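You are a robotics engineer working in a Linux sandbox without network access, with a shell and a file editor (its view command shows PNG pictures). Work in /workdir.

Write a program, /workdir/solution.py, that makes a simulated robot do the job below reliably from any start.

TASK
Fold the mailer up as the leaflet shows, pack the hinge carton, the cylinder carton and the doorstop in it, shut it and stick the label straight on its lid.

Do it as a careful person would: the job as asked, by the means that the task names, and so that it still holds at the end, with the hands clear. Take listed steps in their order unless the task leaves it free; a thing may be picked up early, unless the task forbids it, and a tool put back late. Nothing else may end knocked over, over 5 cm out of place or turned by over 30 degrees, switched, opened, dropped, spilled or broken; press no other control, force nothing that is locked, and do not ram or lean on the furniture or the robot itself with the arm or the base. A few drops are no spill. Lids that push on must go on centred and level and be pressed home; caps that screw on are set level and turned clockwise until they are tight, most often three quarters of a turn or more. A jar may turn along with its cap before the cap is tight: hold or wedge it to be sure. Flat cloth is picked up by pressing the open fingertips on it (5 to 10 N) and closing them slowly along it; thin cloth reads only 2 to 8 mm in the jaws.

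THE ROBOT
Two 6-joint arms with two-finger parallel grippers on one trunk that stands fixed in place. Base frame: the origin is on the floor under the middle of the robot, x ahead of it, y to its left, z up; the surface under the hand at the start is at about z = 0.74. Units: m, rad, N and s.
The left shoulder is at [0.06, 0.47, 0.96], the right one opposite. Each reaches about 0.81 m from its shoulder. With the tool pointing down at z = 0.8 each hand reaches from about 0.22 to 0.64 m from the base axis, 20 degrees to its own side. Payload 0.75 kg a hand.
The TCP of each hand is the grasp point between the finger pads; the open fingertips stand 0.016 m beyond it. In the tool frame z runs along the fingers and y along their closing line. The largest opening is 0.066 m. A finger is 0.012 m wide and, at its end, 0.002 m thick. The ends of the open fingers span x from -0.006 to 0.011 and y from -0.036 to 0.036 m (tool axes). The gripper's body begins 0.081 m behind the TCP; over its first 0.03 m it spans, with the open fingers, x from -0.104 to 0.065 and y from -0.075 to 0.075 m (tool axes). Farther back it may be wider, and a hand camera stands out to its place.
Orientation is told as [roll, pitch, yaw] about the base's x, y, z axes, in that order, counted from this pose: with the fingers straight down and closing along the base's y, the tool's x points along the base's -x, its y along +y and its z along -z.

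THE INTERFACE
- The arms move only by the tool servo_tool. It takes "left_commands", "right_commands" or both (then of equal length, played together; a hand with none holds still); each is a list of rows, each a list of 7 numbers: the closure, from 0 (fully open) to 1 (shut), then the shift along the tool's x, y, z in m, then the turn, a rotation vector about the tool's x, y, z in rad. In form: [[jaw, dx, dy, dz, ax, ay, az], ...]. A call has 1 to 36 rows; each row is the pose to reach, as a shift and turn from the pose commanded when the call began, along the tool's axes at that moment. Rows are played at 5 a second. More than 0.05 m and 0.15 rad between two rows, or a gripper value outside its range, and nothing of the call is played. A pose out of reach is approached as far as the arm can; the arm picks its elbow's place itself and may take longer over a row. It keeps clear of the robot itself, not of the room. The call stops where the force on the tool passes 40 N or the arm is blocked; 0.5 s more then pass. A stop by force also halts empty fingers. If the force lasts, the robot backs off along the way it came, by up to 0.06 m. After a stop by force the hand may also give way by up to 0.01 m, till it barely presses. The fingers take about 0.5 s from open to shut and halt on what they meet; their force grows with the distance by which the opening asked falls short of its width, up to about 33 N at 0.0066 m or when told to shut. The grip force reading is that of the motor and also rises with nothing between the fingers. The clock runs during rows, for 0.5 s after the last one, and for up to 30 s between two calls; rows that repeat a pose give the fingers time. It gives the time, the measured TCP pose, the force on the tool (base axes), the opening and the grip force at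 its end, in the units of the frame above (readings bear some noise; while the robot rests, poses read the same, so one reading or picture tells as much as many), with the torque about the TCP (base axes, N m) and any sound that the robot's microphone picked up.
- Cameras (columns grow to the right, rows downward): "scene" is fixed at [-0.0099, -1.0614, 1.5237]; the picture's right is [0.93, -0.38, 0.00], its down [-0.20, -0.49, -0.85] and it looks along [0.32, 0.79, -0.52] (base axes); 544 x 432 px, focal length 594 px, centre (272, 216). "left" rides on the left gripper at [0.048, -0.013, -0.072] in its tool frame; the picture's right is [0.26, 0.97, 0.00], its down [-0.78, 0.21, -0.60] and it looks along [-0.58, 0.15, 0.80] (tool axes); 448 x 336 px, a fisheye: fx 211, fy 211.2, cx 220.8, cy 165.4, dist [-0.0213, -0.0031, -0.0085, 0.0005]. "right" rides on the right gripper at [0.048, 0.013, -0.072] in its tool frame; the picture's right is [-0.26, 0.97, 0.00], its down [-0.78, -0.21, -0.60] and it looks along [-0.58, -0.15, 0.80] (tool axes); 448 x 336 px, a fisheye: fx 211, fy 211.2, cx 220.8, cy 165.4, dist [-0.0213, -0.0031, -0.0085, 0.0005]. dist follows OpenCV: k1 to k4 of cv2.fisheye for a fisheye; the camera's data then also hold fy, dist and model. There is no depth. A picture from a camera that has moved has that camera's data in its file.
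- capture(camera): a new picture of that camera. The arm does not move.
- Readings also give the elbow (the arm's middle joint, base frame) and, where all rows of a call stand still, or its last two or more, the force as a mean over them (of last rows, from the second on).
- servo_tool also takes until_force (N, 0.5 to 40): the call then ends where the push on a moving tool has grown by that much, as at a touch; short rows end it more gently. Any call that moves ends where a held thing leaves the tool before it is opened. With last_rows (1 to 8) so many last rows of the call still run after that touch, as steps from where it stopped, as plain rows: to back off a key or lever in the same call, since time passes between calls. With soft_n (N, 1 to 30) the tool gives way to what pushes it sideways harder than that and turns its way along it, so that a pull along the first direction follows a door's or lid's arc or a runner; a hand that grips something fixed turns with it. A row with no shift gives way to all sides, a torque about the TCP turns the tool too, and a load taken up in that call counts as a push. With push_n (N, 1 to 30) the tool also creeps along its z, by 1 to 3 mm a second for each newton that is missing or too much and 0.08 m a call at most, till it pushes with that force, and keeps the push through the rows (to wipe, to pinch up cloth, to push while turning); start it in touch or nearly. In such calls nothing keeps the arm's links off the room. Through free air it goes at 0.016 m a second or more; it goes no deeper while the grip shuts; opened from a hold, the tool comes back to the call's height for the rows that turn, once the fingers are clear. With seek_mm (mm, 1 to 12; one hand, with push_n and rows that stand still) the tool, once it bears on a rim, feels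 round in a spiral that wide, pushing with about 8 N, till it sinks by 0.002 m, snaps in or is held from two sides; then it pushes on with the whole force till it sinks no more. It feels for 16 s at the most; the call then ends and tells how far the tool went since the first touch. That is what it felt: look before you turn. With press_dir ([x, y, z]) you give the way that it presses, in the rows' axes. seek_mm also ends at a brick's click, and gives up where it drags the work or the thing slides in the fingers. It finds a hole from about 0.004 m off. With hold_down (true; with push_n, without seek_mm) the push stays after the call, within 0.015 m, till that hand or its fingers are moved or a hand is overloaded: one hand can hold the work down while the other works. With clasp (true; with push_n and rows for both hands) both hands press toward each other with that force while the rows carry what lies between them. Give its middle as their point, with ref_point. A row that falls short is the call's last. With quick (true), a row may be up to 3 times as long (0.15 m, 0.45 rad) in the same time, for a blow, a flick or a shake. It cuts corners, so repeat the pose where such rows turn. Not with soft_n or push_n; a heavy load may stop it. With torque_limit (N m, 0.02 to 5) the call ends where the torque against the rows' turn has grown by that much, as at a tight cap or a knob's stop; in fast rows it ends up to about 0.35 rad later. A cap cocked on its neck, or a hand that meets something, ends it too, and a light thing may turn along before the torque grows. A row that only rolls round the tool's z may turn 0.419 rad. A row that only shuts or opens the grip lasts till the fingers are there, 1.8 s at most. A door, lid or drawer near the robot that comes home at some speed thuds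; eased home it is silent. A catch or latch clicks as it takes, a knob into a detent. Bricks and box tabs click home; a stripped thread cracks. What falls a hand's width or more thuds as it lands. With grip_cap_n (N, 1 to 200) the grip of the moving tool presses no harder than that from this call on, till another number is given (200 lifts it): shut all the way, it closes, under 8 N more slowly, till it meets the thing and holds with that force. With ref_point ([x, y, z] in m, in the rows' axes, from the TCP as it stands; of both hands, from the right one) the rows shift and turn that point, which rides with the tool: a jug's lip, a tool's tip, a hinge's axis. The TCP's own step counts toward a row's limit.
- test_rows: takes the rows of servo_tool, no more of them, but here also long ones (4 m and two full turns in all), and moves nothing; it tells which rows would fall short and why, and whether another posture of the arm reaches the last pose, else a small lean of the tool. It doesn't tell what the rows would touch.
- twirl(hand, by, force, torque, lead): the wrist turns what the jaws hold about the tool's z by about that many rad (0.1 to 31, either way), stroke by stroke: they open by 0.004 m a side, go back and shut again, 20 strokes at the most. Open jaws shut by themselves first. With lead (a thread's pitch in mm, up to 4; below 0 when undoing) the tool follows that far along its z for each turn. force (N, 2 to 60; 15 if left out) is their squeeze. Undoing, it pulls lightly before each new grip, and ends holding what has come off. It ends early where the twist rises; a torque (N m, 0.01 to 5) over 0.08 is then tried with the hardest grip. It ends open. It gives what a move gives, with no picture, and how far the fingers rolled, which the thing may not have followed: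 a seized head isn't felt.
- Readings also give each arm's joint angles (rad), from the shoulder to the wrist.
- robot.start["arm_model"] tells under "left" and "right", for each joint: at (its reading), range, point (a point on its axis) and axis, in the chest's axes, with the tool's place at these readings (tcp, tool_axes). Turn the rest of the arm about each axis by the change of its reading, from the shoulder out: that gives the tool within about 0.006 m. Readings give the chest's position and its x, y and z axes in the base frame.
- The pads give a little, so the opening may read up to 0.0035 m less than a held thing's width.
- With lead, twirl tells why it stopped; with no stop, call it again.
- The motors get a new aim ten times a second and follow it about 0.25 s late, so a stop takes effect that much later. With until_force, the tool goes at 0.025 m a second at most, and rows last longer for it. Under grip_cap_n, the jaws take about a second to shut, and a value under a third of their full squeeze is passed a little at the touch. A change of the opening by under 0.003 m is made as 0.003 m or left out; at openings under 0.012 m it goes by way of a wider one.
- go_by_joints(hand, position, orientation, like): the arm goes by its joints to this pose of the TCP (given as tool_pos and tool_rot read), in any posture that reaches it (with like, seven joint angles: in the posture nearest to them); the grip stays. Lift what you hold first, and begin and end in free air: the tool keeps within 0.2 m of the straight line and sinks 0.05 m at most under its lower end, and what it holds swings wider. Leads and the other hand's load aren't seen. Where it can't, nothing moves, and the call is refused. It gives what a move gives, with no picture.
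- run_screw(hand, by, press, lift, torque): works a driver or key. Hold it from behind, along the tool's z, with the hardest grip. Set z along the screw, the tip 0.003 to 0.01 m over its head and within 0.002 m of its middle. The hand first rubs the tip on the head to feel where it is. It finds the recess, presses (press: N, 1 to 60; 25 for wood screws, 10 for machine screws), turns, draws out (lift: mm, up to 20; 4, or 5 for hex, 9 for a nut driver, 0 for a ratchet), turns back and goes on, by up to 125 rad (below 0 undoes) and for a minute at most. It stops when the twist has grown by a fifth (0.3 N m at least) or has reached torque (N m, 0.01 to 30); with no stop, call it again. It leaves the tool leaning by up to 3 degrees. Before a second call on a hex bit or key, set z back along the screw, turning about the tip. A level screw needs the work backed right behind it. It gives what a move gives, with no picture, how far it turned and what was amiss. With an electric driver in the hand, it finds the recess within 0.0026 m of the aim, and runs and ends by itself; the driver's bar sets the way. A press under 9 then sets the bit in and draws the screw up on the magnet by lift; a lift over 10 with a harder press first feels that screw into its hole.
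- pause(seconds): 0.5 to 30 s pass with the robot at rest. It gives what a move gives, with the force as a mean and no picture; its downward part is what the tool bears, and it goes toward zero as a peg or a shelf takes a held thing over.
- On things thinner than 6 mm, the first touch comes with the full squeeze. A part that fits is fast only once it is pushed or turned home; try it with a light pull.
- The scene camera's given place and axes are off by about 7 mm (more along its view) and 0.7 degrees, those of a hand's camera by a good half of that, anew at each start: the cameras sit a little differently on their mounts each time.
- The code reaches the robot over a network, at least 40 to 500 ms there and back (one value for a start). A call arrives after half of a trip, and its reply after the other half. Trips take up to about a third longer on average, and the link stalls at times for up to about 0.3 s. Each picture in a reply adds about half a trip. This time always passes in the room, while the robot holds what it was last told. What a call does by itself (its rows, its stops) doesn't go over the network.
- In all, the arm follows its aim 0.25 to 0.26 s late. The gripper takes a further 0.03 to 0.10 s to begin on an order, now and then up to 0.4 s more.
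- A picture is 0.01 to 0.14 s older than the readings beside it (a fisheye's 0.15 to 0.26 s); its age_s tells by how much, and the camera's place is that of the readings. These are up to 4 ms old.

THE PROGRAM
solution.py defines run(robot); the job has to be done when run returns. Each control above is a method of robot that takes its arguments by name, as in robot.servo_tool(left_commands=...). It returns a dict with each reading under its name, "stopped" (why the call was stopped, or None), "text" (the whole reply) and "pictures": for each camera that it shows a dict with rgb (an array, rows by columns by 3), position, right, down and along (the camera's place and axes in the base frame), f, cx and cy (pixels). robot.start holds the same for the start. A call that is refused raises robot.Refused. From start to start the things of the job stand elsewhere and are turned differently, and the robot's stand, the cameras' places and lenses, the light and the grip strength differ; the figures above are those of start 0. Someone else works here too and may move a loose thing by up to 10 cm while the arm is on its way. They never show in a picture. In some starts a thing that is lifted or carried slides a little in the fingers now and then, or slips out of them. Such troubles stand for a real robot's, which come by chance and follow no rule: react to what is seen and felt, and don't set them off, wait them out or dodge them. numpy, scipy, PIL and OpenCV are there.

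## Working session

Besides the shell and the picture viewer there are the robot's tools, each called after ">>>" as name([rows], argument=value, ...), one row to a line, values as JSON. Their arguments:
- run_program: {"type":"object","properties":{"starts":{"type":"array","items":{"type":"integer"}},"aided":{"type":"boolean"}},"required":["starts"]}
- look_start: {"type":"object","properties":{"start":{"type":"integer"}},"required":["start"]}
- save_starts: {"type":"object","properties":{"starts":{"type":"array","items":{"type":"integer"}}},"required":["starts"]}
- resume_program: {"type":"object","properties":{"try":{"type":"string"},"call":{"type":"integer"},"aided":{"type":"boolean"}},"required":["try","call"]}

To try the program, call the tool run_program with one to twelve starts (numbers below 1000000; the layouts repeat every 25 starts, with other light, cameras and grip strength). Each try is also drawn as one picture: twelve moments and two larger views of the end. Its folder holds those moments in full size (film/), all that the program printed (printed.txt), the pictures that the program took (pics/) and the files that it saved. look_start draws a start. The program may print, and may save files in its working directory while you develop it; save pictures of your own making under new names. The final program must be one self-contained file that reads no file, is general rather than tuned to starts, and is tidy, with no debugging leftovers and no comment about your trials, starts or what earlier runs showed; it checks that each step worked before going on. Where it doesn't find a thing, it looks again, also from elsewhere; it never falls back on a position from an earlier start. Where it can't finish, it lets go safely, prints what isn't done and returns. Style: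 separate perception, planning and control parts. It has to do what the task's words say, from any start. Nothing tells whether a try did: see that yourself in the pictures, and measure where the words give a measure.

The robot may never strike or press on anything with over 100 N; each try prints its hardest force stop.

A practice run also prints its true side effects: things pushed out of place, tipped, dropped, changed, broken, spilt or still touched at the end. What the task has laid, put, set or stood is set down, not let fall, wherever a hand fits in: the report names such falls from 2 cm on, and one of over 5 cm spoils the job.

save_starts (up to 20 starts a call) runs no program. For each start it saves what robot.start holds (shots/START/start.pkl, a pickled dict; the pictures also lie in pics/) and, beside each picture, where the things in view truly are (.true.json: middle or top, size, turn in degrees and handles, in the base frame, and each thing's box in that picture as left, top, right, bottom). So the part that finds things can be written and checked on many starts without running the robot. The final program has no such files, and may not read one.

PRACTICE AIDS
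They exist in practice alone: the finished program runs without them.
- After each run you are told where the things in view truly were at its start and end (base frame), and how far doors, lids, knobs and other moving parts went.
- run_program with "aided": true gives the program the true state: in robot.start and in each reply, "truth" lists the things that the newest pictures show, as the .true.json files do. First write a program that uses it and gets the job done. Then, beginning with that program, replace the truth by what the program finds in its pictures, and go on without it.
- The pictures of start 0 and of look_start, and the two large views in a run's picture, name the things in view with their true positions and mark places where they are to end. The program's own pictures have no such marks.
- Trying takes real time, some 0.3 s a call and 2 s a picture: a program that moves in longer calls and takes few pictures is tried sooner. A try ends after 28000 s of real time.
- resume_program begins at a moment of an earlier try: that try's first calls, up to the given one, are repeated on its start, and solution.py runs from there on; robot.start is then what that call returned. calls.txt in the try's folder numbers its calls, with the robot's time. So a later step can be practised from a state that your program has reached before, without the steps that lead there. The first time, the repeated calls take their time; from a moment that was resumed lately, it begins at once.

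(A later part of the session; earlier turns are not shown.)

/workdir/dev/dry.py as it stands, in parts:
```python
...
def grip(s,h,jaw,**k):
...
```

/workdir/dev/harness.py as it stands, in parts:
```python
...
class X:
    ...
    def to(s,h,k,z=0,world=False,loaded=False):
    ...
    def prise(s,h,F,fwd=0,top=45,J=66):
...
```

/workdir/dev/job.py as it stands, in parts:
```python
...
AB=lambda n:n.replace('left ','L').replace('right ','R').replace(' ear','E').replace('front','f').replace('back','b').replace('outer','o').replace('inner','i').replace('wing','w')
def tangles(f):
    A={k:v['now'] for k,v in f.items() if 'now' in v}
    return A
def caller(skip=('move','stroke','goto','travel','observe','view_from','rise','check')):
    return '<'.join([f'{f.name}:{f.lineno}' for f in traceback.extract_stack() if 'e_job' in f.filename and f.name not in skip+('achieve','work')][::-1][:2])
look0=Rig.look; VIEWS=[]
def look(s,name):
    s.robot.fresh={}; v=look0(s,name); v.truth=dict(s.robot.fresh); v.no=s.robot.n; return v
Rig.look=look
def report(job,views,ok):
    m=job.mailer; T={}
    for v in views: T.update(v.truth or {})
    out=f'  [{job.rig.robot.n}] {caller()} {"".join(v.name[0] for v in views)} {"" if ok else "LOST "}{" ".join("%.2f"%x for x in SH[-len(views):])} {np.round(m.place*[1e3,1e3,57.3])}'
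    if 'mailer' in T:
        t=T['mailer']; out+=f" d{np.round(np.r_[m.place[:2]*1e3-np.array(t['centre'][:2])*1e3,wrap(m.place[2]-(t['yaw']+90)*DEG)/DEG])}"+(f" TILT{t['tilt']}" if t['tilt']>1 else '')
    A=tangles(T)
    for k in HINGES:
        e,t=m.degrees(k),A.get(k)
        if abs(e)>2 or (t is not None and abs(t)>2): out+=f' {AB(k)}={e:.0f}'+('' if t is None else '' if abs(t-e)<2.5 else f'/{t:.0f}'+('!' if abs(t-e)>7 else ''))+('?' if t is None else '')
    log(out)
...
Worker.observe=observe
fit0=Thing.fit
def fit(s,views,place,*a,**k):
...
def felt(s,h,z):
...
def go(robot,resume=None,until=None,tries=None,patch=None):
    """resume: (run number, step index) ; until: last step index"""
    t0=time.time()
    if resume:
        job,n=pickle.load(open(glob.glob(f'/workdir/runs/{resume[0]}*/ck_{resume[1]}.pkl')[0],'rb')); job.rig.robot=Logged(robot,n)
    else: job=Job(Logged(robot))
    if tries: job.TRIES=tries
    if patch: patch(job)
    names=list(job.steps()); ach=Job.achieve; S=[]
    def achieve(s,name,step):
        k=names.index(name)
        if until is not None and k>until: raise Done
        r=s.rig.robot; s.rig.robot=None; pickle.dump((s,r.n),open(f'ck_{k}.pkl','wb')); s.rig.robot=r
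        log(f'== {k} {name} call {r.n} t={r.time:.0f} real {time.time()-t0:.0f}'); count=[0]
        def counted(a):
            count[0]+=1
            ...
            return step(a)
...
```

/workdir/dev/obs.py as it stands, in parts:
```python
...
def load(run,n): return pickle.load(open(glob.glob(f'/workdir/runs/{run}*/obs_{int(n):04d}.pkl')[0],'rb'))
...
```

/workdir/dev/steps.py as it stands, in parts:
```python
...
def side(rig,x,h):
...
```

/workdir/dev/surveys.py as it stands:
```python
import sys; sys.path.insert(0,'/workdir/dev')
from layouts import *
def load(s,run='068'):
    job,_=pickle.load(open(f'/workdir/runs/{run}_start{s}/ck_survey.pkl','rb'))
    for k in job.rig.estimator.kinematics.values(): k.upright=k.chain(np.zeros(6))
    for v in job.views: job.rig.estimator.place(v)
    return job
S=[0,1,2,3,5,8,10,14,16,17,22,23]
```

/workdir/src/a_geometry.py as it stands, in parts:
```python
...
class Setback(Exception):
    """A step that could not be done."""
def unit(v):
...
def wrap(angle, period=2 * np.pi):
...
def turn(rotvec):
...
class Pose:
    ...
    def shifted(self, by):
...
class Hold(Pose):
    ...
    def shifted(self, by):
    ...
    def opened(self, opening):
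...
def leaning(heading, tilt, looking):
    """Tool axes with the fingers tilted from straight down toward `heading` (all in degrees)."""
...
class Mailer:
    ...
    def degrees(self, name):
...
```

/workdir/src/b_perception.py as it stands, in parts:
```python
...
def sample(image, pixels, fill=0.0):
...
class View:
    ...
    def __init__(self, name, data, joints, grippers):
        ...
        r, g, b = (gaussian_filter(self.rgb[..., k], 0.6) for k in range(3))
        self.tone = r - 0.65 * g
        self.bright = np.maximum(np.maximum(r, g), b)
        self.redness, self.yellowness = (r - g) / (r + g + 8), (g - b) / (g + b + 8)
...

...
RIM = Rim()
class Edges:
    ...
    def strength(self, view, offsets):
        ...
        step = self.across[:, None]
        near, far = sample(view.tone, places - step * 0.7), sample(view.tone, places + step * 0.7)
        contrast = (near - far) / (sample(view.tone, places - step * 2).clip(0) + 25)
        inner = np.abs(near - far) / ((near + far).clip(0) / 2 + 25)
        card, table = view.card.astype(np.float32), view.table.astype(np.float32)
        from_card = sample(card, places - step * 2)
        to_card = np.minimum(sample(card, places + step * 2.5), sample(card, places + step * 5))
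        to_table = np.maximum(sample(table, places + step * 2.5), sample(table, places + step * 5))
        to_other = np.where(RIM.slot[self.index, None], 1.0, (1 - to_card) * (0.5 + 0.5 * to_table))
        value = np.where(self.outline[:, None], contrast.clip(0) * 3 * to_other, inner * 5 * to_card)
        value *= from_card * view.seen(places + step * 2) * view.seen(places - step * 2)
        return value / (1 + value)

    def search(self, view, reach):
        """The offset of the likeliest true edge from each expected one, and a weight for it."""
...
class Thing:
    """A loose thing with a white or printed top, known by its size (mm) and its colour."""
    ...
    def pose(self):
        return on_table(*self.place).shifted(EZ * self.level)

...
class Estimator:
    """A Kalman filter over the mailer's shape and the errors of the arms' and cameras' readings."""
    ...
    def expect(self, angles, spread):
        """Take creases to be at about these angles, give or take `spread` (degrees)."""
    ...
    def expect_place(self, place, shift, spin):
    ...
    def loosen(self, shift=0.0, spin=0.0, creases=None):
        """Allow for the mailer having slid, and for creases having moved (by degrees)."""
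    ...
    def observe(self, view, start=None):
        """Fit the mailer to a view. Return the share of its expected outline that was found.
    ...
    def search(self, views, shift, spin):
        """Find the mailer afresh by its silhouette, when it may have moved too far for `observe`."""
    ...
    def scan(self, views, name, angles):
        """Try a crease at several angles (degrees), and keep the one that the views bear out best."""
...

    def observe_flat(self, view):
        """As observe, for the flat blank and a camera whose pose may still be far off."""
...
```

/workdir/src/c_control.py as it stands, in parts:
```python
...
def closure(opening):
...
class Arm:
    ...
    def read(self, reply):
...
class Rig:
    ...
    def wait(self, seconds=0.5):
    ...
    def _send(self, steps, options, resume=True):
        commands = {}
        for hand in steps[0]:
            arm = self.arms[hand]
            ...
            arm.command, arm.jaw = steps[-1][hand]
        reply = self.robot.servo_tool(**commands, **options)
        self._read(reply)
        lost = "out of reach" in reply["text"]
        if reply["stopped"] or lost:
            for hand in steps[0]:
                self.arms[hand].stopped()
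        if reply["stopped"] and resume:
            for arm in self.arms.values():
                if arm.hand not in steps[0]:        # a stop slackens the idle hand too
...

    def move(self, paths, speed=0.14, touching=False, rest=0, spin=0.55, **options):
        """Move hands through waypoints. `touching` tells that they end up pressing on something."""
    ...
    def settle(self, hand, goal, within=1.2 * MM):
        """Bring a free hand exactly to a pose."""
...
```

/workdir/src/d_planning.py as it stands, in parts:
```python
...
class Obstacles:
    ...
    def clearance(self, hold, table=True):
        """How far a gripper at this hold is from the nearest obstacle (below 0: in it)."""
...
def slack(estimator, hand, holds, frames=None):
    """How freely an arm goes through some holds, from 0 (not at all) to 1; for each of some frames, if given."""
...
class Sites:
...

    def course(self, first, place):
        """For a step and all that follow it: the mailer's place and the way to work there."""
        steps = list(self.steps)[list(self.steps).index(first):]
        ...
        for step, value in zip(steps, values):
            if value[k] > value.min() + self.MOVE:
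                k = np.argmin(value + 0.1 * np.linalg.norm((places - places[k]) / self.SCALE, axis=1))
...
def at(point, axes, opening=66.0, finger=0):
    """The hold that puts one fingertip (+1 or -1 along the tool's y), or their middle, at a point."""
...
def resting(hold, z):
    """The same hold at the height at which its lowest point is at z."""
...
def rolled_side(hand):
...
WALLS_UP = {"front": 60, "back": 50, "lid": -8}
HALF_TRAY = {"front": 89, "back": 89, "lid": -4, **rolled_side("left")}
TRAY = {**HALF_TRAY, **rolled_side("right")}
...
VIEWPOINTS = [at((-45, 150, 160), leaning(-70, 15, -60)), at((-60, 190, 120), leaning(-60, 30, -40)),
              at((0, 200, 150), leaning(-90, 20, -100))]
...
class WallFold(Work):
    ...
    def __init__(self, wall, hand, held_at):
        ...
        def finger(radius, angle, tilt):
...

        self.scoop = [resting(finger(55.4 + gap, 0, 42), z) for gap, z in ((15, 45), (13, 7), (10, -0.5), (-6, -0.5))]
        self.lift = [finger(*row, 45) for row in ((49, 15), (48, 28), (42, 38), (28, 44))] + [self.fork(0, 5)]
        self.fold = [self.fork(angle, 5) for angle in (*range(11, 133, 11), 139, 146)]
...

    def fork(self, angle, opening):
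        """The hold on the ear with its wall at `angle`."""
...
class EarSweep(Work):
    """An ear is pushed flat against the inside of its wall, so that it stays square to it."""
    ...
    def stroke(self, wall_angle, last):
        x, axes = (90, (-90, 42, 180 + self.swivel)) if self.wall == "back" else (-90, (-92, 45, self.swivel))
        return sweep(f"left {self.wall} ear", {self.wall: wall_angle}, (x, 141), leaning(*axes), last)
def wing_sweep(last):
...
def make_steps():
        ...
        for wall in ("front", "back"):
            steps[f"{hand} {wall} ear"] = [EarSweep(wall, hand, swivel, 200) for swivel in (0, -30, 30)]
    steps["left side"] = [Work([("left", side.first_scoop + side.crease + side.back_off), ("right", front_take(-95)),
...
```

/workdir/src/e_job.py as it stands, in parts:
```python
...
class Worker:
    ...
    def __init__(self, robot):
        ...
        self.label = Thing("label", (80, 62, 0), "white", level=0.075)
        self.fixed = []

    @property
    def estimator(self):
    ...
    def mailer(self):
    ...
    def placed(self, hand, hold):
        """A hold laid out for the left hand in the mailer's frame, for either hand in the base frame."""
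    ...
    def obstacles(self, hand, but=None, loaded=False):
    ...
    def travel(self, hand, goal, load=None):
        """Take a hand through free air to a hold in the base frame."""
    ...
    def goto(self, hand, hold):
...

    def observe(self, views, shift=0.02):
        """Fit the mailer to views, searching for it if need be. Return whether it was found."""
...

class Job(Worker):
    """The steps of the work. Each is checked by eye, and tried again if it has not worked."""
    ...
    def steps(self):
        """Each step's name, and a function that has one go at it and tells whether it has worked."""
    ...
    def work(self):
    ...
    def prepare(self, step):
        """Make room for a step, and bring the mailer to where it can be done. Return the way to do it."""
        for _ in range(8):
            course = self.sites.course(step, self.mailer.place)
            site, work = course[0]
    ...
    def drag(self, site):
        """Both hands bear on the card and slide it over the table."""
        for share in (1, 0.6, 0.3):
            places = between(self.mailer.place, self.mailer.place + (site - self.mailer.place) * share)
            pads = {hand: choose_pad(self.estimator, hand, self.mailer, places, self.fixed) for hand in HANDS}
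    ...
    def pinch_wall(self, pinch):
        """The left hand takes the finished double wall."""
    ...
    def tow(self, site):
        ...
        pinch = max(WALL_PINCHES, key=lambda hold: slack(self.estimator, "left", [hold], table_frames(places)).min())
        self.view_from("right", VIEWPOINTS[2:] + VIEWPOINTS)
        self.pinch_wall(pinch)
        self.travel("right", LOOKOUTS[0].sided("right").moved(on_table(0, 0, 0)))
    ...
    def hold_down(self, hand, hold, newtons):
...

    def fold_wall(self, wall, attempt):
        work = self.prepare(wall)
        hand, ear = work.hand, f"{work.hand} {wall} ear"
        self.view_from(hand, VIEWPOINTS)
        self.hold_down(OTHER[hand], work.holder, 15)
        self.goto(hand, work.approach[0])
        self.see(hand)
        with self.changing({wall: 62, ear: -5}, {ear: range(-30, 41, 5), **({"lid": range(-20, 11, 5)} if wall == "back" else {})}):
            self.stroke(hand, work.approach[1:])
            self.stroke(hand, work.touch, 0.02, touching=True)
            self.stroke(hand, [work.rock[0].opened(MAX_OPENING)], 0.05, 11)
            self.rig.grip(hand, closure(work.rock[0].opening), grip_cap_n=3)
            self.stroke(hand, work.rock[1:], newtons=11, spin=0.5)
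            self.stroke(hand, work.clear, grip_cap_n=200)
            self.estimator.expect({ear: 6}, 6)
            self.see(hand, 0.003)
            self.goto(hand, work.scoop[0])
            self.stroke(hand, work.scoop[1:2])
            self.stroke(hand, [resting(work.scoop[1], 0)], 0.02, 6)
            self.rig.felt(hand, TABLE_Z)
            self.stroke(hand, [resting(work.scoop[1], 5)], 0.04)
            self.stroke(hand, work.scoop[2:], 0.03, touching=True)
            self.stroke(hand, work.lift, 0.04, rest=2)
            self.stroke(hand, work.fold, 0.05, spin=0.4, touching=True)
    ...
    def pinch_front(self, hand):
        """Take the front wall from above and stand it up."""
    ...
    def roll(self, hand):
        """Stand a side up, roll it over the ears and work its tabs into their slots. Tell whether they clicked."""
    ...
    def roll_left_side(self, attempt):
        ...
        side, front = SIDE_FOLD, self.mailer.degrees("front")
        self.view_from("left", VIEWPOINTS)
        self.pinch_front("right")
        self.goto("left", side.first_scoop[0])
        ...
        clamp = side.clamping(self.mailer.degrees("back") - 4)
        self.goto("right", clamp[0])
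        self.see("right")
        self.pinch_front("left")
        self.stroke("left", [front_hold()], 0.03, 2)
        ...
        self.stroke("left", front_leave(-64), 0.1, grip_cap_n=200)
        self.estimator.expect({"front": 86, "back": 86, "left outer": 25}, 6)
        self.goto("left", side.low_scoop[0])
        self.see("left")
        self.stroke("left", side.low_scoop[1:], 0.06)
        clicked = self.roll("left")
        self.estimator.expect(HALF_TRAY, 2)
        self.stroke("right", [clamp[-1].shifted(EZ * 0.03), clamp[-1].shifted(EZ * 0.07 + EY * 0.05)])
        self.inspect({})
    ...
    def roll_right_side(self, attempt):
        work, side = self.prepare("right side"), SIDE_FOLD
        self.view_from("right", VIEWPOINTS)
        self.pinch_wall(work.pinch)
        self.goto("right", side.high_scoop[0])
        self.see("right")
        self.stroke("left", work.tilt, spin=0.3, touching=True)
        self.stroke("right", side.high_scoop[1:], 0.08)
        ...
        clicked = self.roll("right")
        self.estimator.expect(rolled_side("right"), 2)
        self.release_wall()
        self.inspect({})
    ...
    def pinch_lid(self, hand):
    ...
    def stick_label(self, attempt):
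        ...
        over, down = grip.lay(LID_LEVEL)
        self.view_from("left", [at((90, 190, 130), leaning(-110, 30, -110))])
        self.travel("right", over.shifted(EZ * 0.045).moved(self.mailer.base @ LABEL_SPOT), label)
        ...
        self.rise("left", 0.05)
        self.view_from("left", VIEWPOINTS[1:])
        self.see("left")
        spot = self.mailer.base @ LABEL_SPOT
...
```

```bash
cd /workdir; python3 - <<'E'
import re
p='dev/job.py'; s=open(p).read()
s=s.replace('''    A={k:v['now'] for k,v in f.items() if 'now' in v}
    return A''','''    A={k:v['now'] for k,v in f.items() if 'now' in v}
    m=f.get('mailer')
    if m and m['tilt']<2:
        R=turn(-EZ*(m['yaw']+90)*DEG)
        def ang(part):
            for h in HANDS:
                e=f.get(f'{h} {part}')
                if e and 'axis' in e:
                    a=R@np.array(e['axis'])*SIDE[h]; return a
        a=ang('front ear')
        if a is not None: A.setdefault('front',np.arctan2(-a[2],a[0])/DEG)
        a=ang('back ear')
        if a is not None: A.setdefault('back',np.arctan2(a[2],a[0])/DEG)
        a=ang('wing')
        if a is not None:
            t=np.arctan2(a[2],a[0])/DEG; t+=360*(t<-90)
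            if 'back' in A: A.setdefault('lid',t-A['back'])
    return A''')
open(p,'w').write(s)
E
python3 dev/obs.py 069_start7 300 312; cp /tmp/o.png /tmp/o1.png; grep inspect runs/069_start21/log.txt | cut -c1-200 | tail -12
```

```text
  [279] inspect:128<changing:189 lr 0.65 0.81 [374.  62.   2.] d[4. 4. 0.] f=53? b=44? LfE=82/79 LbE=84 RfE=85/82 RbE=84
  [312] inspect:128<roll_left_side:458 lr 0.69 0.75 [376.   1.  -1.] d[4. 5. 1.] f=68 b=48? LfE=82/79 LbE=84 Lo=37 Ltop=0 RfE=84/77 RbE=84
  [339] inspect:128<roll_left_side:474 lr LOST 0.40 0.63 [376.   0.  -0.] d[2. 5. 2.] f=89? b=90? lid=-3 LfE=90 LbE=90 Lo=88 Ltop=80 Li=98 RfE=82/76 RbE=85
  [345] inspect:128<roll_left_side:474 lr 0.59 0.59 [379.  -1.  -1.] d[5. 4. 1.] f=89? b=91? lid=-3? LfE=90 LbE=90 Lo=90 Ltop=79 Li=98 RfE=79/76 RbE=86/84
  [362] inspect:128<tow:362 lr LOST 0.42 0.55 [366.  -4.   0.] d[4. 4. 0.] f=89 b=91 lid=-3 LfE=89 LbE=90 Lo=90 Ltop=76/81 Li=98 RfE=78 RbE=86/83
  [368] inspect:128<tow:362 lr 0.59 0.60 [366.  -4.  -0.] d[ 4.  4. -0.] f=89? b=91? lid=-3? LfE=89 LbE=90 Lo=90 Ltop=76/81 Li=98 RfE=77 RbE=86/83
  [395] inspect:128<roll_right_side:490 lr LOST 0.43 0.57 [365.  -8.  -1.] d[5. 4. 0.] f=89 b=91? lid=-3/-0 LfE=89 LbE=90? Lo=90 Ltop=73/81! Li=98 RfE=90 RbE=90 Ro=90 Rtop=80 Ri=99
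  [401] inspect:128<roll_right_side:490 lr LOST 0.59 0.52 [365.  -8.  -0.] d[5. 4. 1.] f=90? b=90? lid=-3? LfE=89 LbE=90? Lo=89 Ltop=73/81! Li=98 RfE=90 RbE=90? Ro=90 Rtop=80 Ri=99
  [407] inspect:128<roll_right_side:490 lr LOST 0.50 0.59 [365.  -8.  -1.] d[5. 4. 0.] f=86? b=91? lid=-3? LfE=89 LbE=90 Lo=89 Ltop=71/81! Li=98 RfE=90 RbE=90 Ro=89 Rtop=77/80 Ri=98
  [436] inspect:128<roll_right_side:490 lr LOST 0.48 0.54 [365.  -8.  -0.] d[4. 4. 1.] f=84/89 b=91? lid=-3 LfE=88 LbE=90? Lo=90 Ltop=67/81! Li=99 RfE=90 RbE=90 Ro=90 Rtop=80/84 Ri=99/95
  [442] inspect:128<roll_right_side:490 lr LOST 0.56 0.50 [366.  -8.  -1.] d[5. 4. 0.] f=88? b=90? lid=-3? LfE=88 LbE=90? Lo=89 Ltop=67/81! Li=99 RfE=90 RbE=90? Ro=90 Rtop=80/84 Ri=99/95
  [448] inspect:128<roll_right_side:490 lr LOST 0.54 0.59 [366.  -8.  -1.] d[5. 4. 0.] f=87? b=91? lid=-3? LfE=88 LbE=90 Lo=89 Ltop=65/81! Li=99 RfE=90 RbE=90? Ro=89 Rtop=77/84 Ri=98/95
```

View /tmp/o.png

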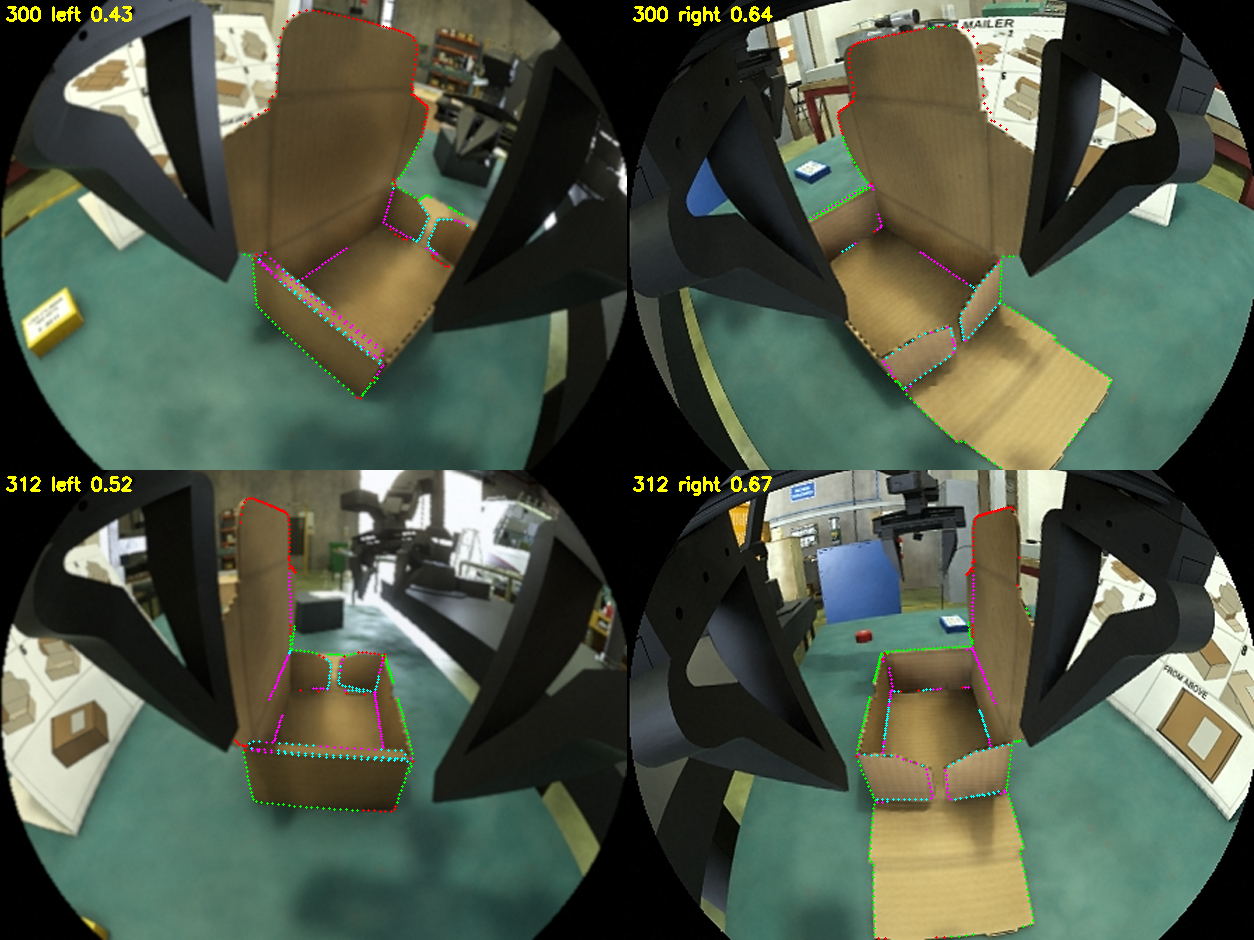

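```bash
cd /workdir; python3 - <<'E'
p='src/b_perception.py'; s=open(p).read()
s=s.replace('''        self.tone = r - 0.65 * g
''','''        self.tone, self.blue = r - 0.65 * g, b
''')
old=s[s.index("        near, far = sample(view.tone, places - step * 0.7)"):s.index("        value *= from_card * view.seen")]
new='''        near, far = sample(view.tone, places - step * 0.7), sample(view.tone, places + step * 0.7)
        level = sample(view.tone, places - step * 2).clip(0) + 25
        on_table = (near - far).clip(0) / level * 3
        on_other = np.abs(sample(view.blue, places - step * 0.7) - sample(view.blue, places + step * 0.7)) / level
        on_card = np.abs(near - far) / ((near + far).clip(0) / 2 + 25) * 5
        card, table = view.card.astype(np.float32), view.table.astype(np.float32)
        from_card = sample(card, places - step * 2)
        to_card = np.minimum(sample(card, places + step * 2.5), sample(card, places + step * 5))
        to_table = np.maximum(sample(table, places + step * 2.5), sample(table, places + step * 5))
        outer = (1 - to_card) * (on_table * (0.5 + 0.5 * to_table) + on_other * 1.5 * (1 - to_table))
        value = np.where(RIM.slot[self.index, None], on_table, np.where(self.outline[:, None], outer, on_card * to_card))
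'''.replace('on_table','against_table').replace('on_other','against_room').replace('on_card','against_card')
s=s.replace(old,new)
s=s.replace('''    def observe_flat(self, view):''','''    def refit(self, views, doubtful, loose, reach):
        """Fit the mailer anew after it has been handled, and may have slid by up to `reach`. `doubtful` lists the
        angles that some creases may have; `loose` names those that may have given a little. Return the share found."""
        self.search(views, reach, reach * 6)
        self.loosen(creases={**dict.fromkeys(loose, 6), **dict.fromkeys(doubtful, 12)})
        for view in views:
            self.observe(view)
        for name, angles in doubtful.items():
            self.scan(views, name, angles)
        self.loosen(0.003, DEG, dict.fromkeys(loose, 3))
        return np.mean([self.observe(view) for view in views])

    def observe_flat(self, view):''')
open(p,'w').write(s)
E
cat > dev/refit.py <<'E'
"""dev: refit recorded inspections from a perturbed start"""
import sys; sys.path.insert(0,'/workdir/dev')
from obs import *
import copy
rng=np.random.default_rng(1); bad=0; N=0
for f in sorted(sum((glob.glob(f'/workdir/runs/{r}*/obs_*.pkl') for r in sys.argv[1:]),[])):
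    views,prior,est,who,ok=pickle.load(open(f,'rb'))
    if not who.startswith('inspect'): continue
    T={}
    for v in views: T.update(v.truth or {})
    A=tangles(T)
    if 'mailer' not in T: continue
    t=T['mailer']; true=np.r_[t['centre'][:2],wrap((t['yaw']+90)*DEG)]; m0=est.mailer
    locked=[k for h in HANDS if A.get(h+' inner',m0.degrees(h+' inner'))>80 for k in [*rolled_side(h),'front','back']]
    ang={k:A.get(k,m0.degrees(k)) for k in HINGES}
    loose=[k for k in HINGES if k not in locked and (abs(ang[k])>3 or k=='lid' and ang['back']>3)]
    est.expect(ang,1); est.expect({k:ang[k]+rng.uniform(-12,12)*(1 if k in('front','back') else .5) for k in loose},2)
    est.expect_place(m0.place+rng.uniform(-1,1,3)*[.01,.01,.06],.002,.01)
    t0=time.process_time()
    sh=est.refit(views,{},loose,.012); m=est.mailer
    err={k:m.degrees(k)-A[k] for k in loose if k in A}; d=(m.place-m0.place)*[1e3,1e3,57.3]
    flag=sh<.6 or max(map(abs,err.values()),default=0)>4 or abs(d[:2]).max()>2.5; N+=1; bad+=flag
    if flag: print(f[14:],f'{sh:.2f}',np.round(d),*[f'{AB(k)}{e:+.0f}' for k,e in err.items() if abs(e)>2],f'{time.process_time()-t0:.1f}s')
print(bad,'of',N)
E
python3 dev/refit.py 069
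```

```text
069_start13/obs_0262.pkl 0.83 [-0.  0.  0.] LfE+4 0.6s
069_start13/obs_0281.pkl 0.80 [-0. -0.  0.] f-2 LfE+3 RfE+4 0.7s
069_start13/obs_0306.pkl 0.82 [-0. -0. -0.] f-2 LfE+3 LbE+4 RfE+4 RbE-2 0.7s
069_start21/obs_0258.pkl 0.75 [-0.  0. -0.] f-2 LfE+5 LbE+2 RfE+4 0.7s
069_start7/obs_0189.pkl 0.85 [-0. -0.  0.] f-2 LfE+5 0.6s
069_start7/obs_0229.pkl 0.84 [-0. -0. -0.] LfE+3 LbE+2 RfE+4 0.7s
6 of 44
```

```bash
cd /workdir; python3 - <<'E'
def sub(p,pairs):
    s=open(p).read()
    for a,b in pairs:
        assert s.count(a)==1,(p,s.count(a),a)
        s=s.replace(a,b)
    open(p,'w').write(s)
sub('src/d_planning.py',[
('''    def course(self, first, place):
        """For a step and all that follow it: the mailer's place and the way to work there."""''',
'''    def course(self, first, place, reluctance=0.0):
        """For a step and all that follow it: the mailer's place and the way to work there.
        `reluctance` adds to the cost of moving the mailer for that first step."""'''),
('''            if value[k] > value.min() + self.MOVE:''','''            if value[k] > value.min() + self.MOVE + reluctance * (step == first):'''),
('''        self.scoop = [resting(finger(55.4 + gap, 0, 42), z) for gap, z in ((15, 45), (13, 7), (10, -0.5), (-6, -0.5))]
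''','''        self.scoop = [resting(finger(55.4 + gap, 0, 42), z) for gap, z in ((15, 45), (13, 7), (10, 0), (-6, 0))]
'''),
('''    def fork(self, angle, opening):''','''    def scoop_under(self, ear_angle):
        """The way under an ear that stands off the table by an angle."""
        return [hold.shifted(EZ * 0.35 * self.ear.length * MM * np.sin(ear_angle * DEG)) for hold in self.scoop]

    def fork(self, angle, opening):'''),
('''[EarSweep(wall, hand, swivel, 200) for swivel in (0, -30, 30)]''','''[EarSweep(wall, hand, swivel, 200) for swivel in (30, 15, 0)]'''),
('''(90, (-90, 42, 180 + self.swivel))''','''(90, (-90, 42, 180 - self.swivel))'''),
('''HALF_TRAY = {"front": 89, "back": 89, "lid": -4, **rolled_side("left")}''','''HALF_TRAY = {"front": 90, "back": 90, "lid": -1, **rolled_side("left")}'''),
])
sub('src/c_control.py',[
('''        reply = self.robot.servo_tool(**commands, **options)
''','''        try:
            reply = self.robot.servo_tool(**commands, **options)
        except self.robot.Refused as refusal:
            for hand in steps[0]:
                self.arms[hand].command, self.arms[hand].jaw = before[hand]
                self.arms[hand].aim = self.arms[hand].q
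            raise Setback(f"a move was refused: {refusal}") from None
'''),
('''        commands = {}
''','''        commands, before = {}, {hand: (arm.command, arm.jaw) for hand, arm in self.arms.items()}
'''),
])
s=open('src/e_job.py').read()
a=s.index('    def observe(self, views, shift=0.02):'); b=s.index('class Job(Worker):')
s=s[:a]+'''    def lock(self, angles):
        """Take note that some creases can no longer move."""
        self.estimator.expect(angles, 1)
        self.locked |= set(angles)

    def observe(self, views):
        """Fit the mailer to views, searching for it if need be. Return whether it was found."""
        before = self.estimator.x, self.estimator.P
        for reach in (0, 0.02, 0.06):
            self.estimator.x, self.estimator.P = before[0].copy(), before[1].copy()
            if reach:
                self.estimator.search(views, reach, reach * 5)
            if np.mean([self.estimator.observe(view) for view in views]) > (0.65 if reach else 0.5):
                return True
        self.estimator.x, self.estimator.P = before
        return False

    def see(self, hand, slide=0.004):
        """Align a hand with the mailer by its own camera. Tell if the mailer has moved since the hand set out."""
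        before = self.mailer.base
        self.estimator.loosen(slide, slide * 5, dict.fromkeys(self.unlocked(), 2))
        self.observe([self.rig.look(hand)])
        shift, spin = before.gap(self.mailer.base)
        if shift > 0.02 or spin > 8 * DEG:
            raise Setback("the mailer has moved")

    def unlocked(self):
        """The creases that have been folded, or bear weight, and may still give."""
        return [name for name in HINGES if name not in self.locked
                and abs(self.mailer.degrees("back" if name == "lid" else name)) > 3]

    def stand_by(self, hand, holds=VIEWPOINTS):
        """Go to the first of some holds that the hand can get to."""
        for hold in holds:
            goal = self.placed(hand, hold)
            if slack(self.estimator, hand, [goal]) > 0.1 and self.obstacles(hand).clearance(goal) > 0.02:
                with contextlib.suppress(Setback):
                    return self.travel(hand, goal)

    def view_from(self, hand, holds=VIEWPOINTS):
        self.stand_by(hand, holds)
        self.rig.wait()
        return self.rig.look(hand)

    def inspect(self, doubtful, viewpoints=VIEWPOINTS):
        """Look the mailer over with both hands. `doubtful` lists the angles that some creases may have."""
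        before = self.estimator.x, self.estimator.P
        for k in range(3):
            self.estimator.x, self.estimator.P = before[0].copy(), before[1].copy()
            views = [self.view_from(hand, viewpoints[k:] + VIEWPOINTS) for hand in HANDS]
            if self.estimator.refit(views, doubtful, self.unlocked(), 0.012 + 0.025 * k) > 0.6 - 0.07 * k:
                return views
        raise Setback("the mailer is not to be made out")


'''+s[b:]
open('src/e_job.py','w').write(s)
sub('src/e_job.py',[
('''        self.fixed = []
''','''        self.fixed, self.locked = [], set()
'''),
('''        for _ in range(8):
            course = self.sites.course(step, self.mailer.place)''','''        for moves in range(8):
            course = self.sites.course(step, self.mailer.place, 0.7 * moves)'''),
('''        for share in (1, 0.6, 0.3):
            places''','''        site = site + np.r_[unit((site - self.mailer.place)[:2]) * 4 * MM, 0]       # the arms give by that much
        for share in (1, 0.6, 0.3):
            places'''),
('''        self.view_from("right", VIEWPOINTS[2:] + VIEWPOINTS)
''','''        self.stand_by("right", VIEWPOINTS[2:] + VIEWPOINTS)
'''),
('''        self.view_from(hand, VIEWPOINTS)
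        self.hold_down(OTHER[hand], work.holder, 15)
''','''        self.stand_by(hand)
        self.hold_down(OTHER[hand], work.holder, 13)
'''),
('''            self.stroke(hand, work.approach[1:])
            self.stroke(hand, work.touch, 0.02, touching=True)
            self.stroke(hand, [work.rock[0].opened(MAX_OPENING)], 0.05, 11)
            self.rig.grip(hand, closure(work.rock[0].opening), grip_cap_n=3)
            self.stroke(hand, work.rock[1:], newtons=11, spin=0.5)
            self.stroke(hand, work.clear, grip_cap_n=200)
            self.estimator.expect({ear: 6}, 6)
            self.see(hand, 0.003)
            self.goto(hand, work.scoop[0])
            self.stroke(hand, work.scoop[1:2])
            self.stroke(hand, [resting(work.scoop[1], 0)], 0.02, 6)
            self.rig.felt(hand, TABLE_Z)
            self.stroke(hand, [resting(work.scoop[1], 5)], 0.04)
            self.stroke(hand, work.scoop[2:], 0.03, touching=True)
''','''            self.prise(work, ear)
            scoop = work.scoop_under(self.mailer.degrees(ear))
            self.goto(hand, scoop[0])
            self.stroke(hand, scoop[1:2])
            self.rig.settle(hand, self.placed(hand, scoop[1]))
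            self.stroke(hand, scoop[2:], 0.03, touching=True)
'''),
('''    def fold_wall(self, wall, attempt):''','''    def prise(self, work, ear):
        """Bend an ear up, till it stays far enough off the table for a finger to get under it."""
        hand = work.hand
        for _ in range(3):
            if self.mailer.degrees(ear) > 5:
                return
            self.stroke(hand, work.approach)
            self.stroke(hand, work.touch, 0.02, touching=True)
            self.stroke(hand, [work.rock[0].opened(MAX_OPENING)], 0.05, 11)
            self.rig.grip(hand, closure(work.rock[0].opening), grip_cap_n=3)
            self.stroke(hand, work.rock[1:], newtons=11, spin=0.5)
            self.stroke(hand, work.clear, grip_cap_n=200, rest=2)
            self.estimator.expect({ear: 6}, 6)
            self.see(hand, 0.003)
        if self.mailer.degrees(ear) < 3:
            raise Setback(f"the {ear} does not come off the table")

    def fold_wall(self, wall, attempt):'''),
('''        self.view_from(hand, VIEWPOINTS)
        self.hold_down(OTHER[hand], work.holder, 12)
        angle = self.mailer.degrees(wall) - (4 if wall == "front" else 8)
        there, back = work.stroke(angle, 164 + 5 * attempt)
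        self.goto(hand, there[0])
        self.see(hand)
''','''        self.stand_by(hand)
        self.hold_down(OTHER[hand], work.holder, 12)
        self.see(hand, 0.003)
        angle = self.mailer.degrees(wall) - (4 if wall == "front" else 8)
        there, back = work.stroke(angle, 164 + 5 * attempt)
        self.goto(hand, there[0])
'''),
('''        self.view_from("left", VIEWPOINTS)
        self.pinch_front("right")''','''        self.stand_by("left")
        self.pinch_front("right")'''),
('''        self.goto("right", clamp[0])
        self.see("right")
''','''        self.goto("right", clamp[0])
'''),
('''        self.estimator.expect({"front": 86, "back": 86, "left outer": 25}, 6)
        self.goto("left", side.low_scoop[0])
        self.see("left")
        self.stroke("left", side.low_scoop[1:], 0.06)
        clicked = self.roll("left")
        self.estimator.expect(HALF_TRAY, 2)
''','''        self.estimator.expect({"front": 86, "back": 90, "left outer": 30}, 6)
        self.stand_by("left", VIEWPOINTS[1:])
        self.rig.wait()
        self.see("left")
        self.goto("left", side.low_scoop[0])
        self.stroke("left", side.low_scoop[1:], 0.06)
        clicked = self.roll("left")
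        if clicked:
            self.lock({"front": 90, "back": 90, **rolled_side("left")})
'''),
('''        self.view_from("right", VIEWPOINTS)
        self.pinch_wall(work.pinch)
        self.goto("right", side.high_scoop[0])
        self.see("right")
''','''        self.stand_by("right")
        self.pinch_wall(work.pinch)
        self.see("right")
        self.goto("right", side.high_scoop[0])
'''),
('''        self.estimator.expect(rolled_side("right"), 2)
''','''        if clicked:
            self.lock(rolled_side("right"))
'''),
('''        self.view_from(hand, VIEWPOINTS)
        self.pinch_lid(OTHER[hand])
        there, back = wing_sweep(174 + 3 * attempt)
        self.goto(hand, there[0])
        self.see(hand)
''','''        self.stand_by(hand)
        self.pinch_lid(OTHER[hand])
        self.see(hand)
        there, back = wing_sweep(174 + 3 * attempt)
        self.goto(hand, there[0])
'''),
('''        self.view_from("left", [at((90, 190, 130), leaning(-110, 30, -110))])''','''        self.stand_by("left", [at((90, 190, 130), leaning(-110, 30, -110))])'''),
('''        self.view_from("left", VIEWPOINTS[1:])
        self.see("left")''','''        self.stand_by("left", VIEWPOINTS[1:])
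        self.rig.wait()
        self.see("left")'''),
])
sub('dev/job.py',[
('''fit0=Thing.fit''','''refit0=Estimator.refit; JOB=[None]
def refit(s,views,doubtful,loose,reach):
    prior=(s.x.copy(),s.P.copy()); r=refit0(s,views,doubtful,loose,reach)
    if JOB[0]:
        report(JOB[0],views,r>.6); pickle.dump((views,prior,s,'inspect'+caller(),True),open(f'obs_{JOB[0].rig.robot.n:04d}.pkl','wb'))
    return r
Estimator.refit=refit
fit0=Thing.fit'''),
('''    if tries: job.TRIES=tries''','''    JOB[0]=job
    if tries: job.TRIES=tries'''),
("skip=('move','stroke','goto','travel','observe','view_from','rise','check')","skip=('move','stroke','goto','travel','observe','view_from','rise','check','see','inspect','changing','stand_by')"),
])
E
cat dev/dry.py dev/sites.py; cat solution.py
```

```text
"""dev: run the job against a kinematic stand-in (no pictures); reports setbacks and near misses"""
import sys,traceback; sys.path.insert(0,'/workdir/dev')
from sites import *
NEAR={}; STEP=['']; CLOCK=[0,0]
def send(s,steps,options,resume=True):
    CLOCK[0]+=len(steps)/5+.5; CLOCK[1]+=1
    for h in steps[0]:
        a=s.arms[h]; a.command,a.jaw=steps[-1][h]; a.q=a.aim; a.opening=(1-a.jaw)*.066
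Rig._send=send; Rig.wait=lambda s,t=0:None; Rig.look=lambda s,h:None
play=Rig.play
def watched(s,tracks,*a,**k):
    for h,T in tracks.items():
        o=s.arms[OTHER[h]]
        for name,cl in (('fixed',J.fixed),('arm',[arm_cloud(s.estimator,o.hand,o.q,o.opening)] if len(tracks)==1 else []),('thing',[thing_cloud(t) for t in J.loose(HELD[0])])):
            ob=Obstacles(cl); d=min(ob.clearance(x,False) for x in T[::2]+T[-1:])
            if d<.008:
                fr=[f for f in traceback.extract_stack() if 'e_job' in f.filename and f.name not in('move','stroke','goto','travel')][-1]
                key=(STEP[0],name,h[0],fr.lineno); NEAR[key]=min(NEAR.get(key,1),d)
    r=play(s,tracks,*a,**k)
    for h in tracks: s.arms[h].q=s.arms[h].aim
    s.heard='click'; return r
Rig.play=watched; HELD=[None]
def grip(s,h,jaw,**k):
    f=sys._getframe(1); n=f.f_code.co_name; o=(1-jaw)*.066
    if jaw==SHUT: o={'pick':f.f_locals['thing'].size[1] if n=='pick' else 0,'pinch_wall':.009}.get(n,.002)
    s.arms[h].jaw=jaw; s.arms[h].opening=o; return o
Rig.grip=grip; Rig.felt=lambda *a:None
Worker.observe=lambda *a,**k:True; Estimator.search=Estimator.scan=Estimator.observe=lambda *a,**k:1; Thing.fit=lambda *a,**k:1
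def reloc(s,t,v): HELD[0]=t; return True
Job.relocate=reloc
class Tab:
    def depth(s,p): return np.minimum(.56-p[:,1],p[:,0]-.2)
for s in map(int,sys.argv[1:]):
    t0=time.time(); J=Job(Fake(s)); T=truth(s); NEAR.clear(); CLOCK[:]=0,0; J.estimator.expect_place(MP[s],.001,.001)
    for k,t in enumerate(J.things): t.place=np.array([*T[t.name]['centre'][:2],T[t.name]['yaw']*DEG]) if t.name in T else np.array([.3+.1*k,.47,0])
    J.label.place=LP[s]; J.fixed=[leaflet_cloud(LF[s]),feeder_cloud(LP[s])]; J.table=Tab(); J.sites=Sites(J.estimator,STEPS,J.fixed)
    J.rig.move({h:[LOOKOUTS[0].sided(h).moved(on_table(0,0,0))] for h in HANDS}); out=[]
    for name,f in list(J.steps().items())[1:]:
        STEP[0]=name.replace(' the','').replace('fold ','')
        try: f(0)
        except Setback as e:
            fr=[f for f in traceback.extract_tb(sys.exc_info()[2]) if f.name not in('move','stroke','goto','travel','play')][-1]; out.append(f'FAIL {name}: {e} @{fr.name}:{fr.lineno}'); break
    print(s,f'{time.time()-t0:.0f}s sim {CLOCK[0]:.0f}s {CLOCK[1]} calls',*out,'; '.join(f'{k[0]} {k[1]} {k[2]}:{k[3]} {d*1e3:.0f}' for k,d in NEAR.items()),flush=True)
import sys; sys.path.insert(0,'/workdir/dev')
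from surveys import *
LF=pickle.load(open('/workdir/tmp/leaflets.pkl','rb')); rig=Rig(Fake(21)); est=rig.estimator
LP=[np.array([*truth(s)['label']['centre'][:2],wrap((truth(s)['label']['yaw']+90)*DEG)]) for s in range(25)]
MP=[np.array([*truth(s)['mailer']['centre'][:2],wrap((truth(s)['mailer']['yaw']+90)*DEG)]) for s in range(25)]
FIX=[np.vstack([leaflet_cloud(LF[s]),feeder_cloud(LP[s])]) for s in range(25)]
if __name__=='__main__':
  steps=make_steps()
  for s in map(int,sys.argv[1:]) if sys.argv[1:] else range(25):
    t=time.time(); S=Sites(est,steps,[FIX[s]]); c=S.course('back',MP[s]); out=''; last=None
    for n,(p,w) in zip(steps,c):
        if last is None or (p!=last).any(): out+=' [%d %d %d]'%tuple(np.round(p*[1e3,1e3,1/DEG]))
        last=p; r=S.rate(n,p[None]).min(); out+=' %s%d'%(''.join(x[0] for x in n.split()),steps[n].index(w))+('' if r<.8 else '(%.1f)'%r)
    print(s,'%.0fs'%(time.time()-t),out,flush=True)
import sys; sys.path.insert(0,'/workdir/dev')
from job import *
def run(robot): go(robot,tries=2)
```

```bash
cd /workdir; sed -i 's/^Worker.observe=lambda \*a,\*\*k:True; Estimator.search/Worker.observe=lambda *a,**k:True; Estimator.refit=Estimator.search/' dev/dry.py; (python3 dev/sites.py 0 1 2 3 4 5 6 7 8 9 10 11 12 > /tmp/s1 & python3 dev/sites.py 13 14 15 16 17 18 19 20 21 22 23 24 > /tmp/s2; wait); cat /tmp/s1 /tmp/s2; python3 dev/dry.py 21 13
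```

```text
0 8s  [322 -31 -5] b2(0.9) [365 -5 0] f0 lfe0 lbe0 rfe0 rbe0 ls0 rs0 b0
1 7s  [355 70 0] b0 f0 lfe0 lbe0 rfe0 [335 -35 -20] rbe0 [355 55 -5] ls0 [365 -5 0] rs0 b0
2 7s  [315 70 0] b0 [355 70 0] f0 lfe0 lbe0 rfe0 rbe0 [355 -5 0] ls0 rs0 b0
3 6s  [335 40 -10] b0 [365 -5 0] f0 lfe0 lbe0 rfe0 rbe0 ls0 rs0 b0
4 7s  [335 190 15] b0(3.2) [385 85 5] f0 lfe0 lbe0 rfe0 rbe0 ls0 [365 -5 0] rs0(1.0) b0
5 7s  [325 70 0] b0 [355 115 0] f0 lfe0 lbe0 rfe0 rbe0 [355 10 0] ls0 rs0 b0
6 6s  [345 40 -10] b0 [365 -5 0] f0 lfe0 lbe0 rfe0 rbe0 ls0 rs0 b0
7 7s  [335 40 -10] b0 [365 40 0] f0 lfe0 lbe0 rfe0 rbe0 ls0 [365 -5 0] rs0(1.0) b0
8 6s  [345 40 -10] b0 [365 -5 0] f0 lfe0 lbe0 rfe0 rbe0 ls0 rs0 b0
9 6s  [326 -16 -5] b2(1.2) [365 -5 0] f0 lfe0 lbe0 rfe0 rbe0 ls0 rs0 b0
10 7s  [315 85 -5] b0(0.9) [365 115 0] f0 lfe0 lbe0 rfe0 rbe0 ls0(1.2) [375 115 -10] rs1 [355 10 0] b0
11 7s  [305 55 0] b0(1.1) [365 -5 0] f0 lfe0 lbe0 rfe0 rbe0 ls0 rs0 b0
12 7s  [305 55 0] b0(1.1) [355 40 0] f0 lfe0 lbe0 rfe0 rbe0 [355 -5 0] ls0 rs0(0.9) b0
13 9s  [335 40 -10] b0 [365 100 0] f0 lfe0 lbe0 rfe0 rbe0 [365 -5 0] ls0 rs0 b0
14 7s  [315 70 0] b0 [355 100 0] f1 lfe0 lbe0 rfe0 [315 -35 -20] rbe0 [355 100 0] ls0(1.1) [365 -5 0] rs0 b0
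15 7s  [305 55 0] b0(1.1) [355 10 0] f0 lfe0 lbe0 rfe0 rbe0 ls0 rs0 b0
16 7s  [355 100 0] b0 f0 lfe0 lbe0 rfe0 rbe0 [365 -5 0] ls0 rs0 b0
17 7s  [305 55 0] b0(1.1) [355 85 0] f1 lfe0 lbe0 rfe0 [315 -20 -20] rbe0 [355 85 -5] ls0(0.9) [345 -5 0] rs0(0.9) b0
18 7s  [305 25 5] b0(3.7) [365 115 0] f0 lfe0 lbe0 rfe0 rbe0 [355 10 0] ls0 rs0 b0
19 7s  [325 70 0] b0 [355 55 0] f0 lfe0 lbe0 rfe0 rbe0 [355 -5 0] ls0 rs0 b0
20 7s  [355 85 0] b0 f0 lfe0 lbe0 rfe0 [335 130 10] rbe0 [355 55 -5] ls0 [355 10 0] rs0(0.8) b0
21 6s  [355 70 0] b0 f0 lfe0 lbe0 rfe0 rbe0 [355 -5 0] ls0 rs0 b0
22 7s  [295 55 0] b0(4.0) [355 115 0] f0 lfe0 lbe0 rfe0 rbe0 [355 -5 0] ls0 rs0 b0
23 7s  [305 70 0] b0(1.2) [355 130 0] f0 lfe0 lbe0 rfe1 rbe0 ls0(1.7) [385 -20 30] rs1 [345 10 -5] b0(2.2)
24 6s  [355 115 0] b0 f0 lfe0 lbe0 rfe0 rbe0 [365 -5 0] ls0 rs0 b0
21 14s sim 723s 300 calls stick label on fixed r:605 6; stick label on fixed r:606 2; stick label on fixed r:607 -1
13 13s sim 691s 295 calls stick label on fixed r:605 8; stick label on fixed r:606 2; stick label on fixed r:607 -1
```

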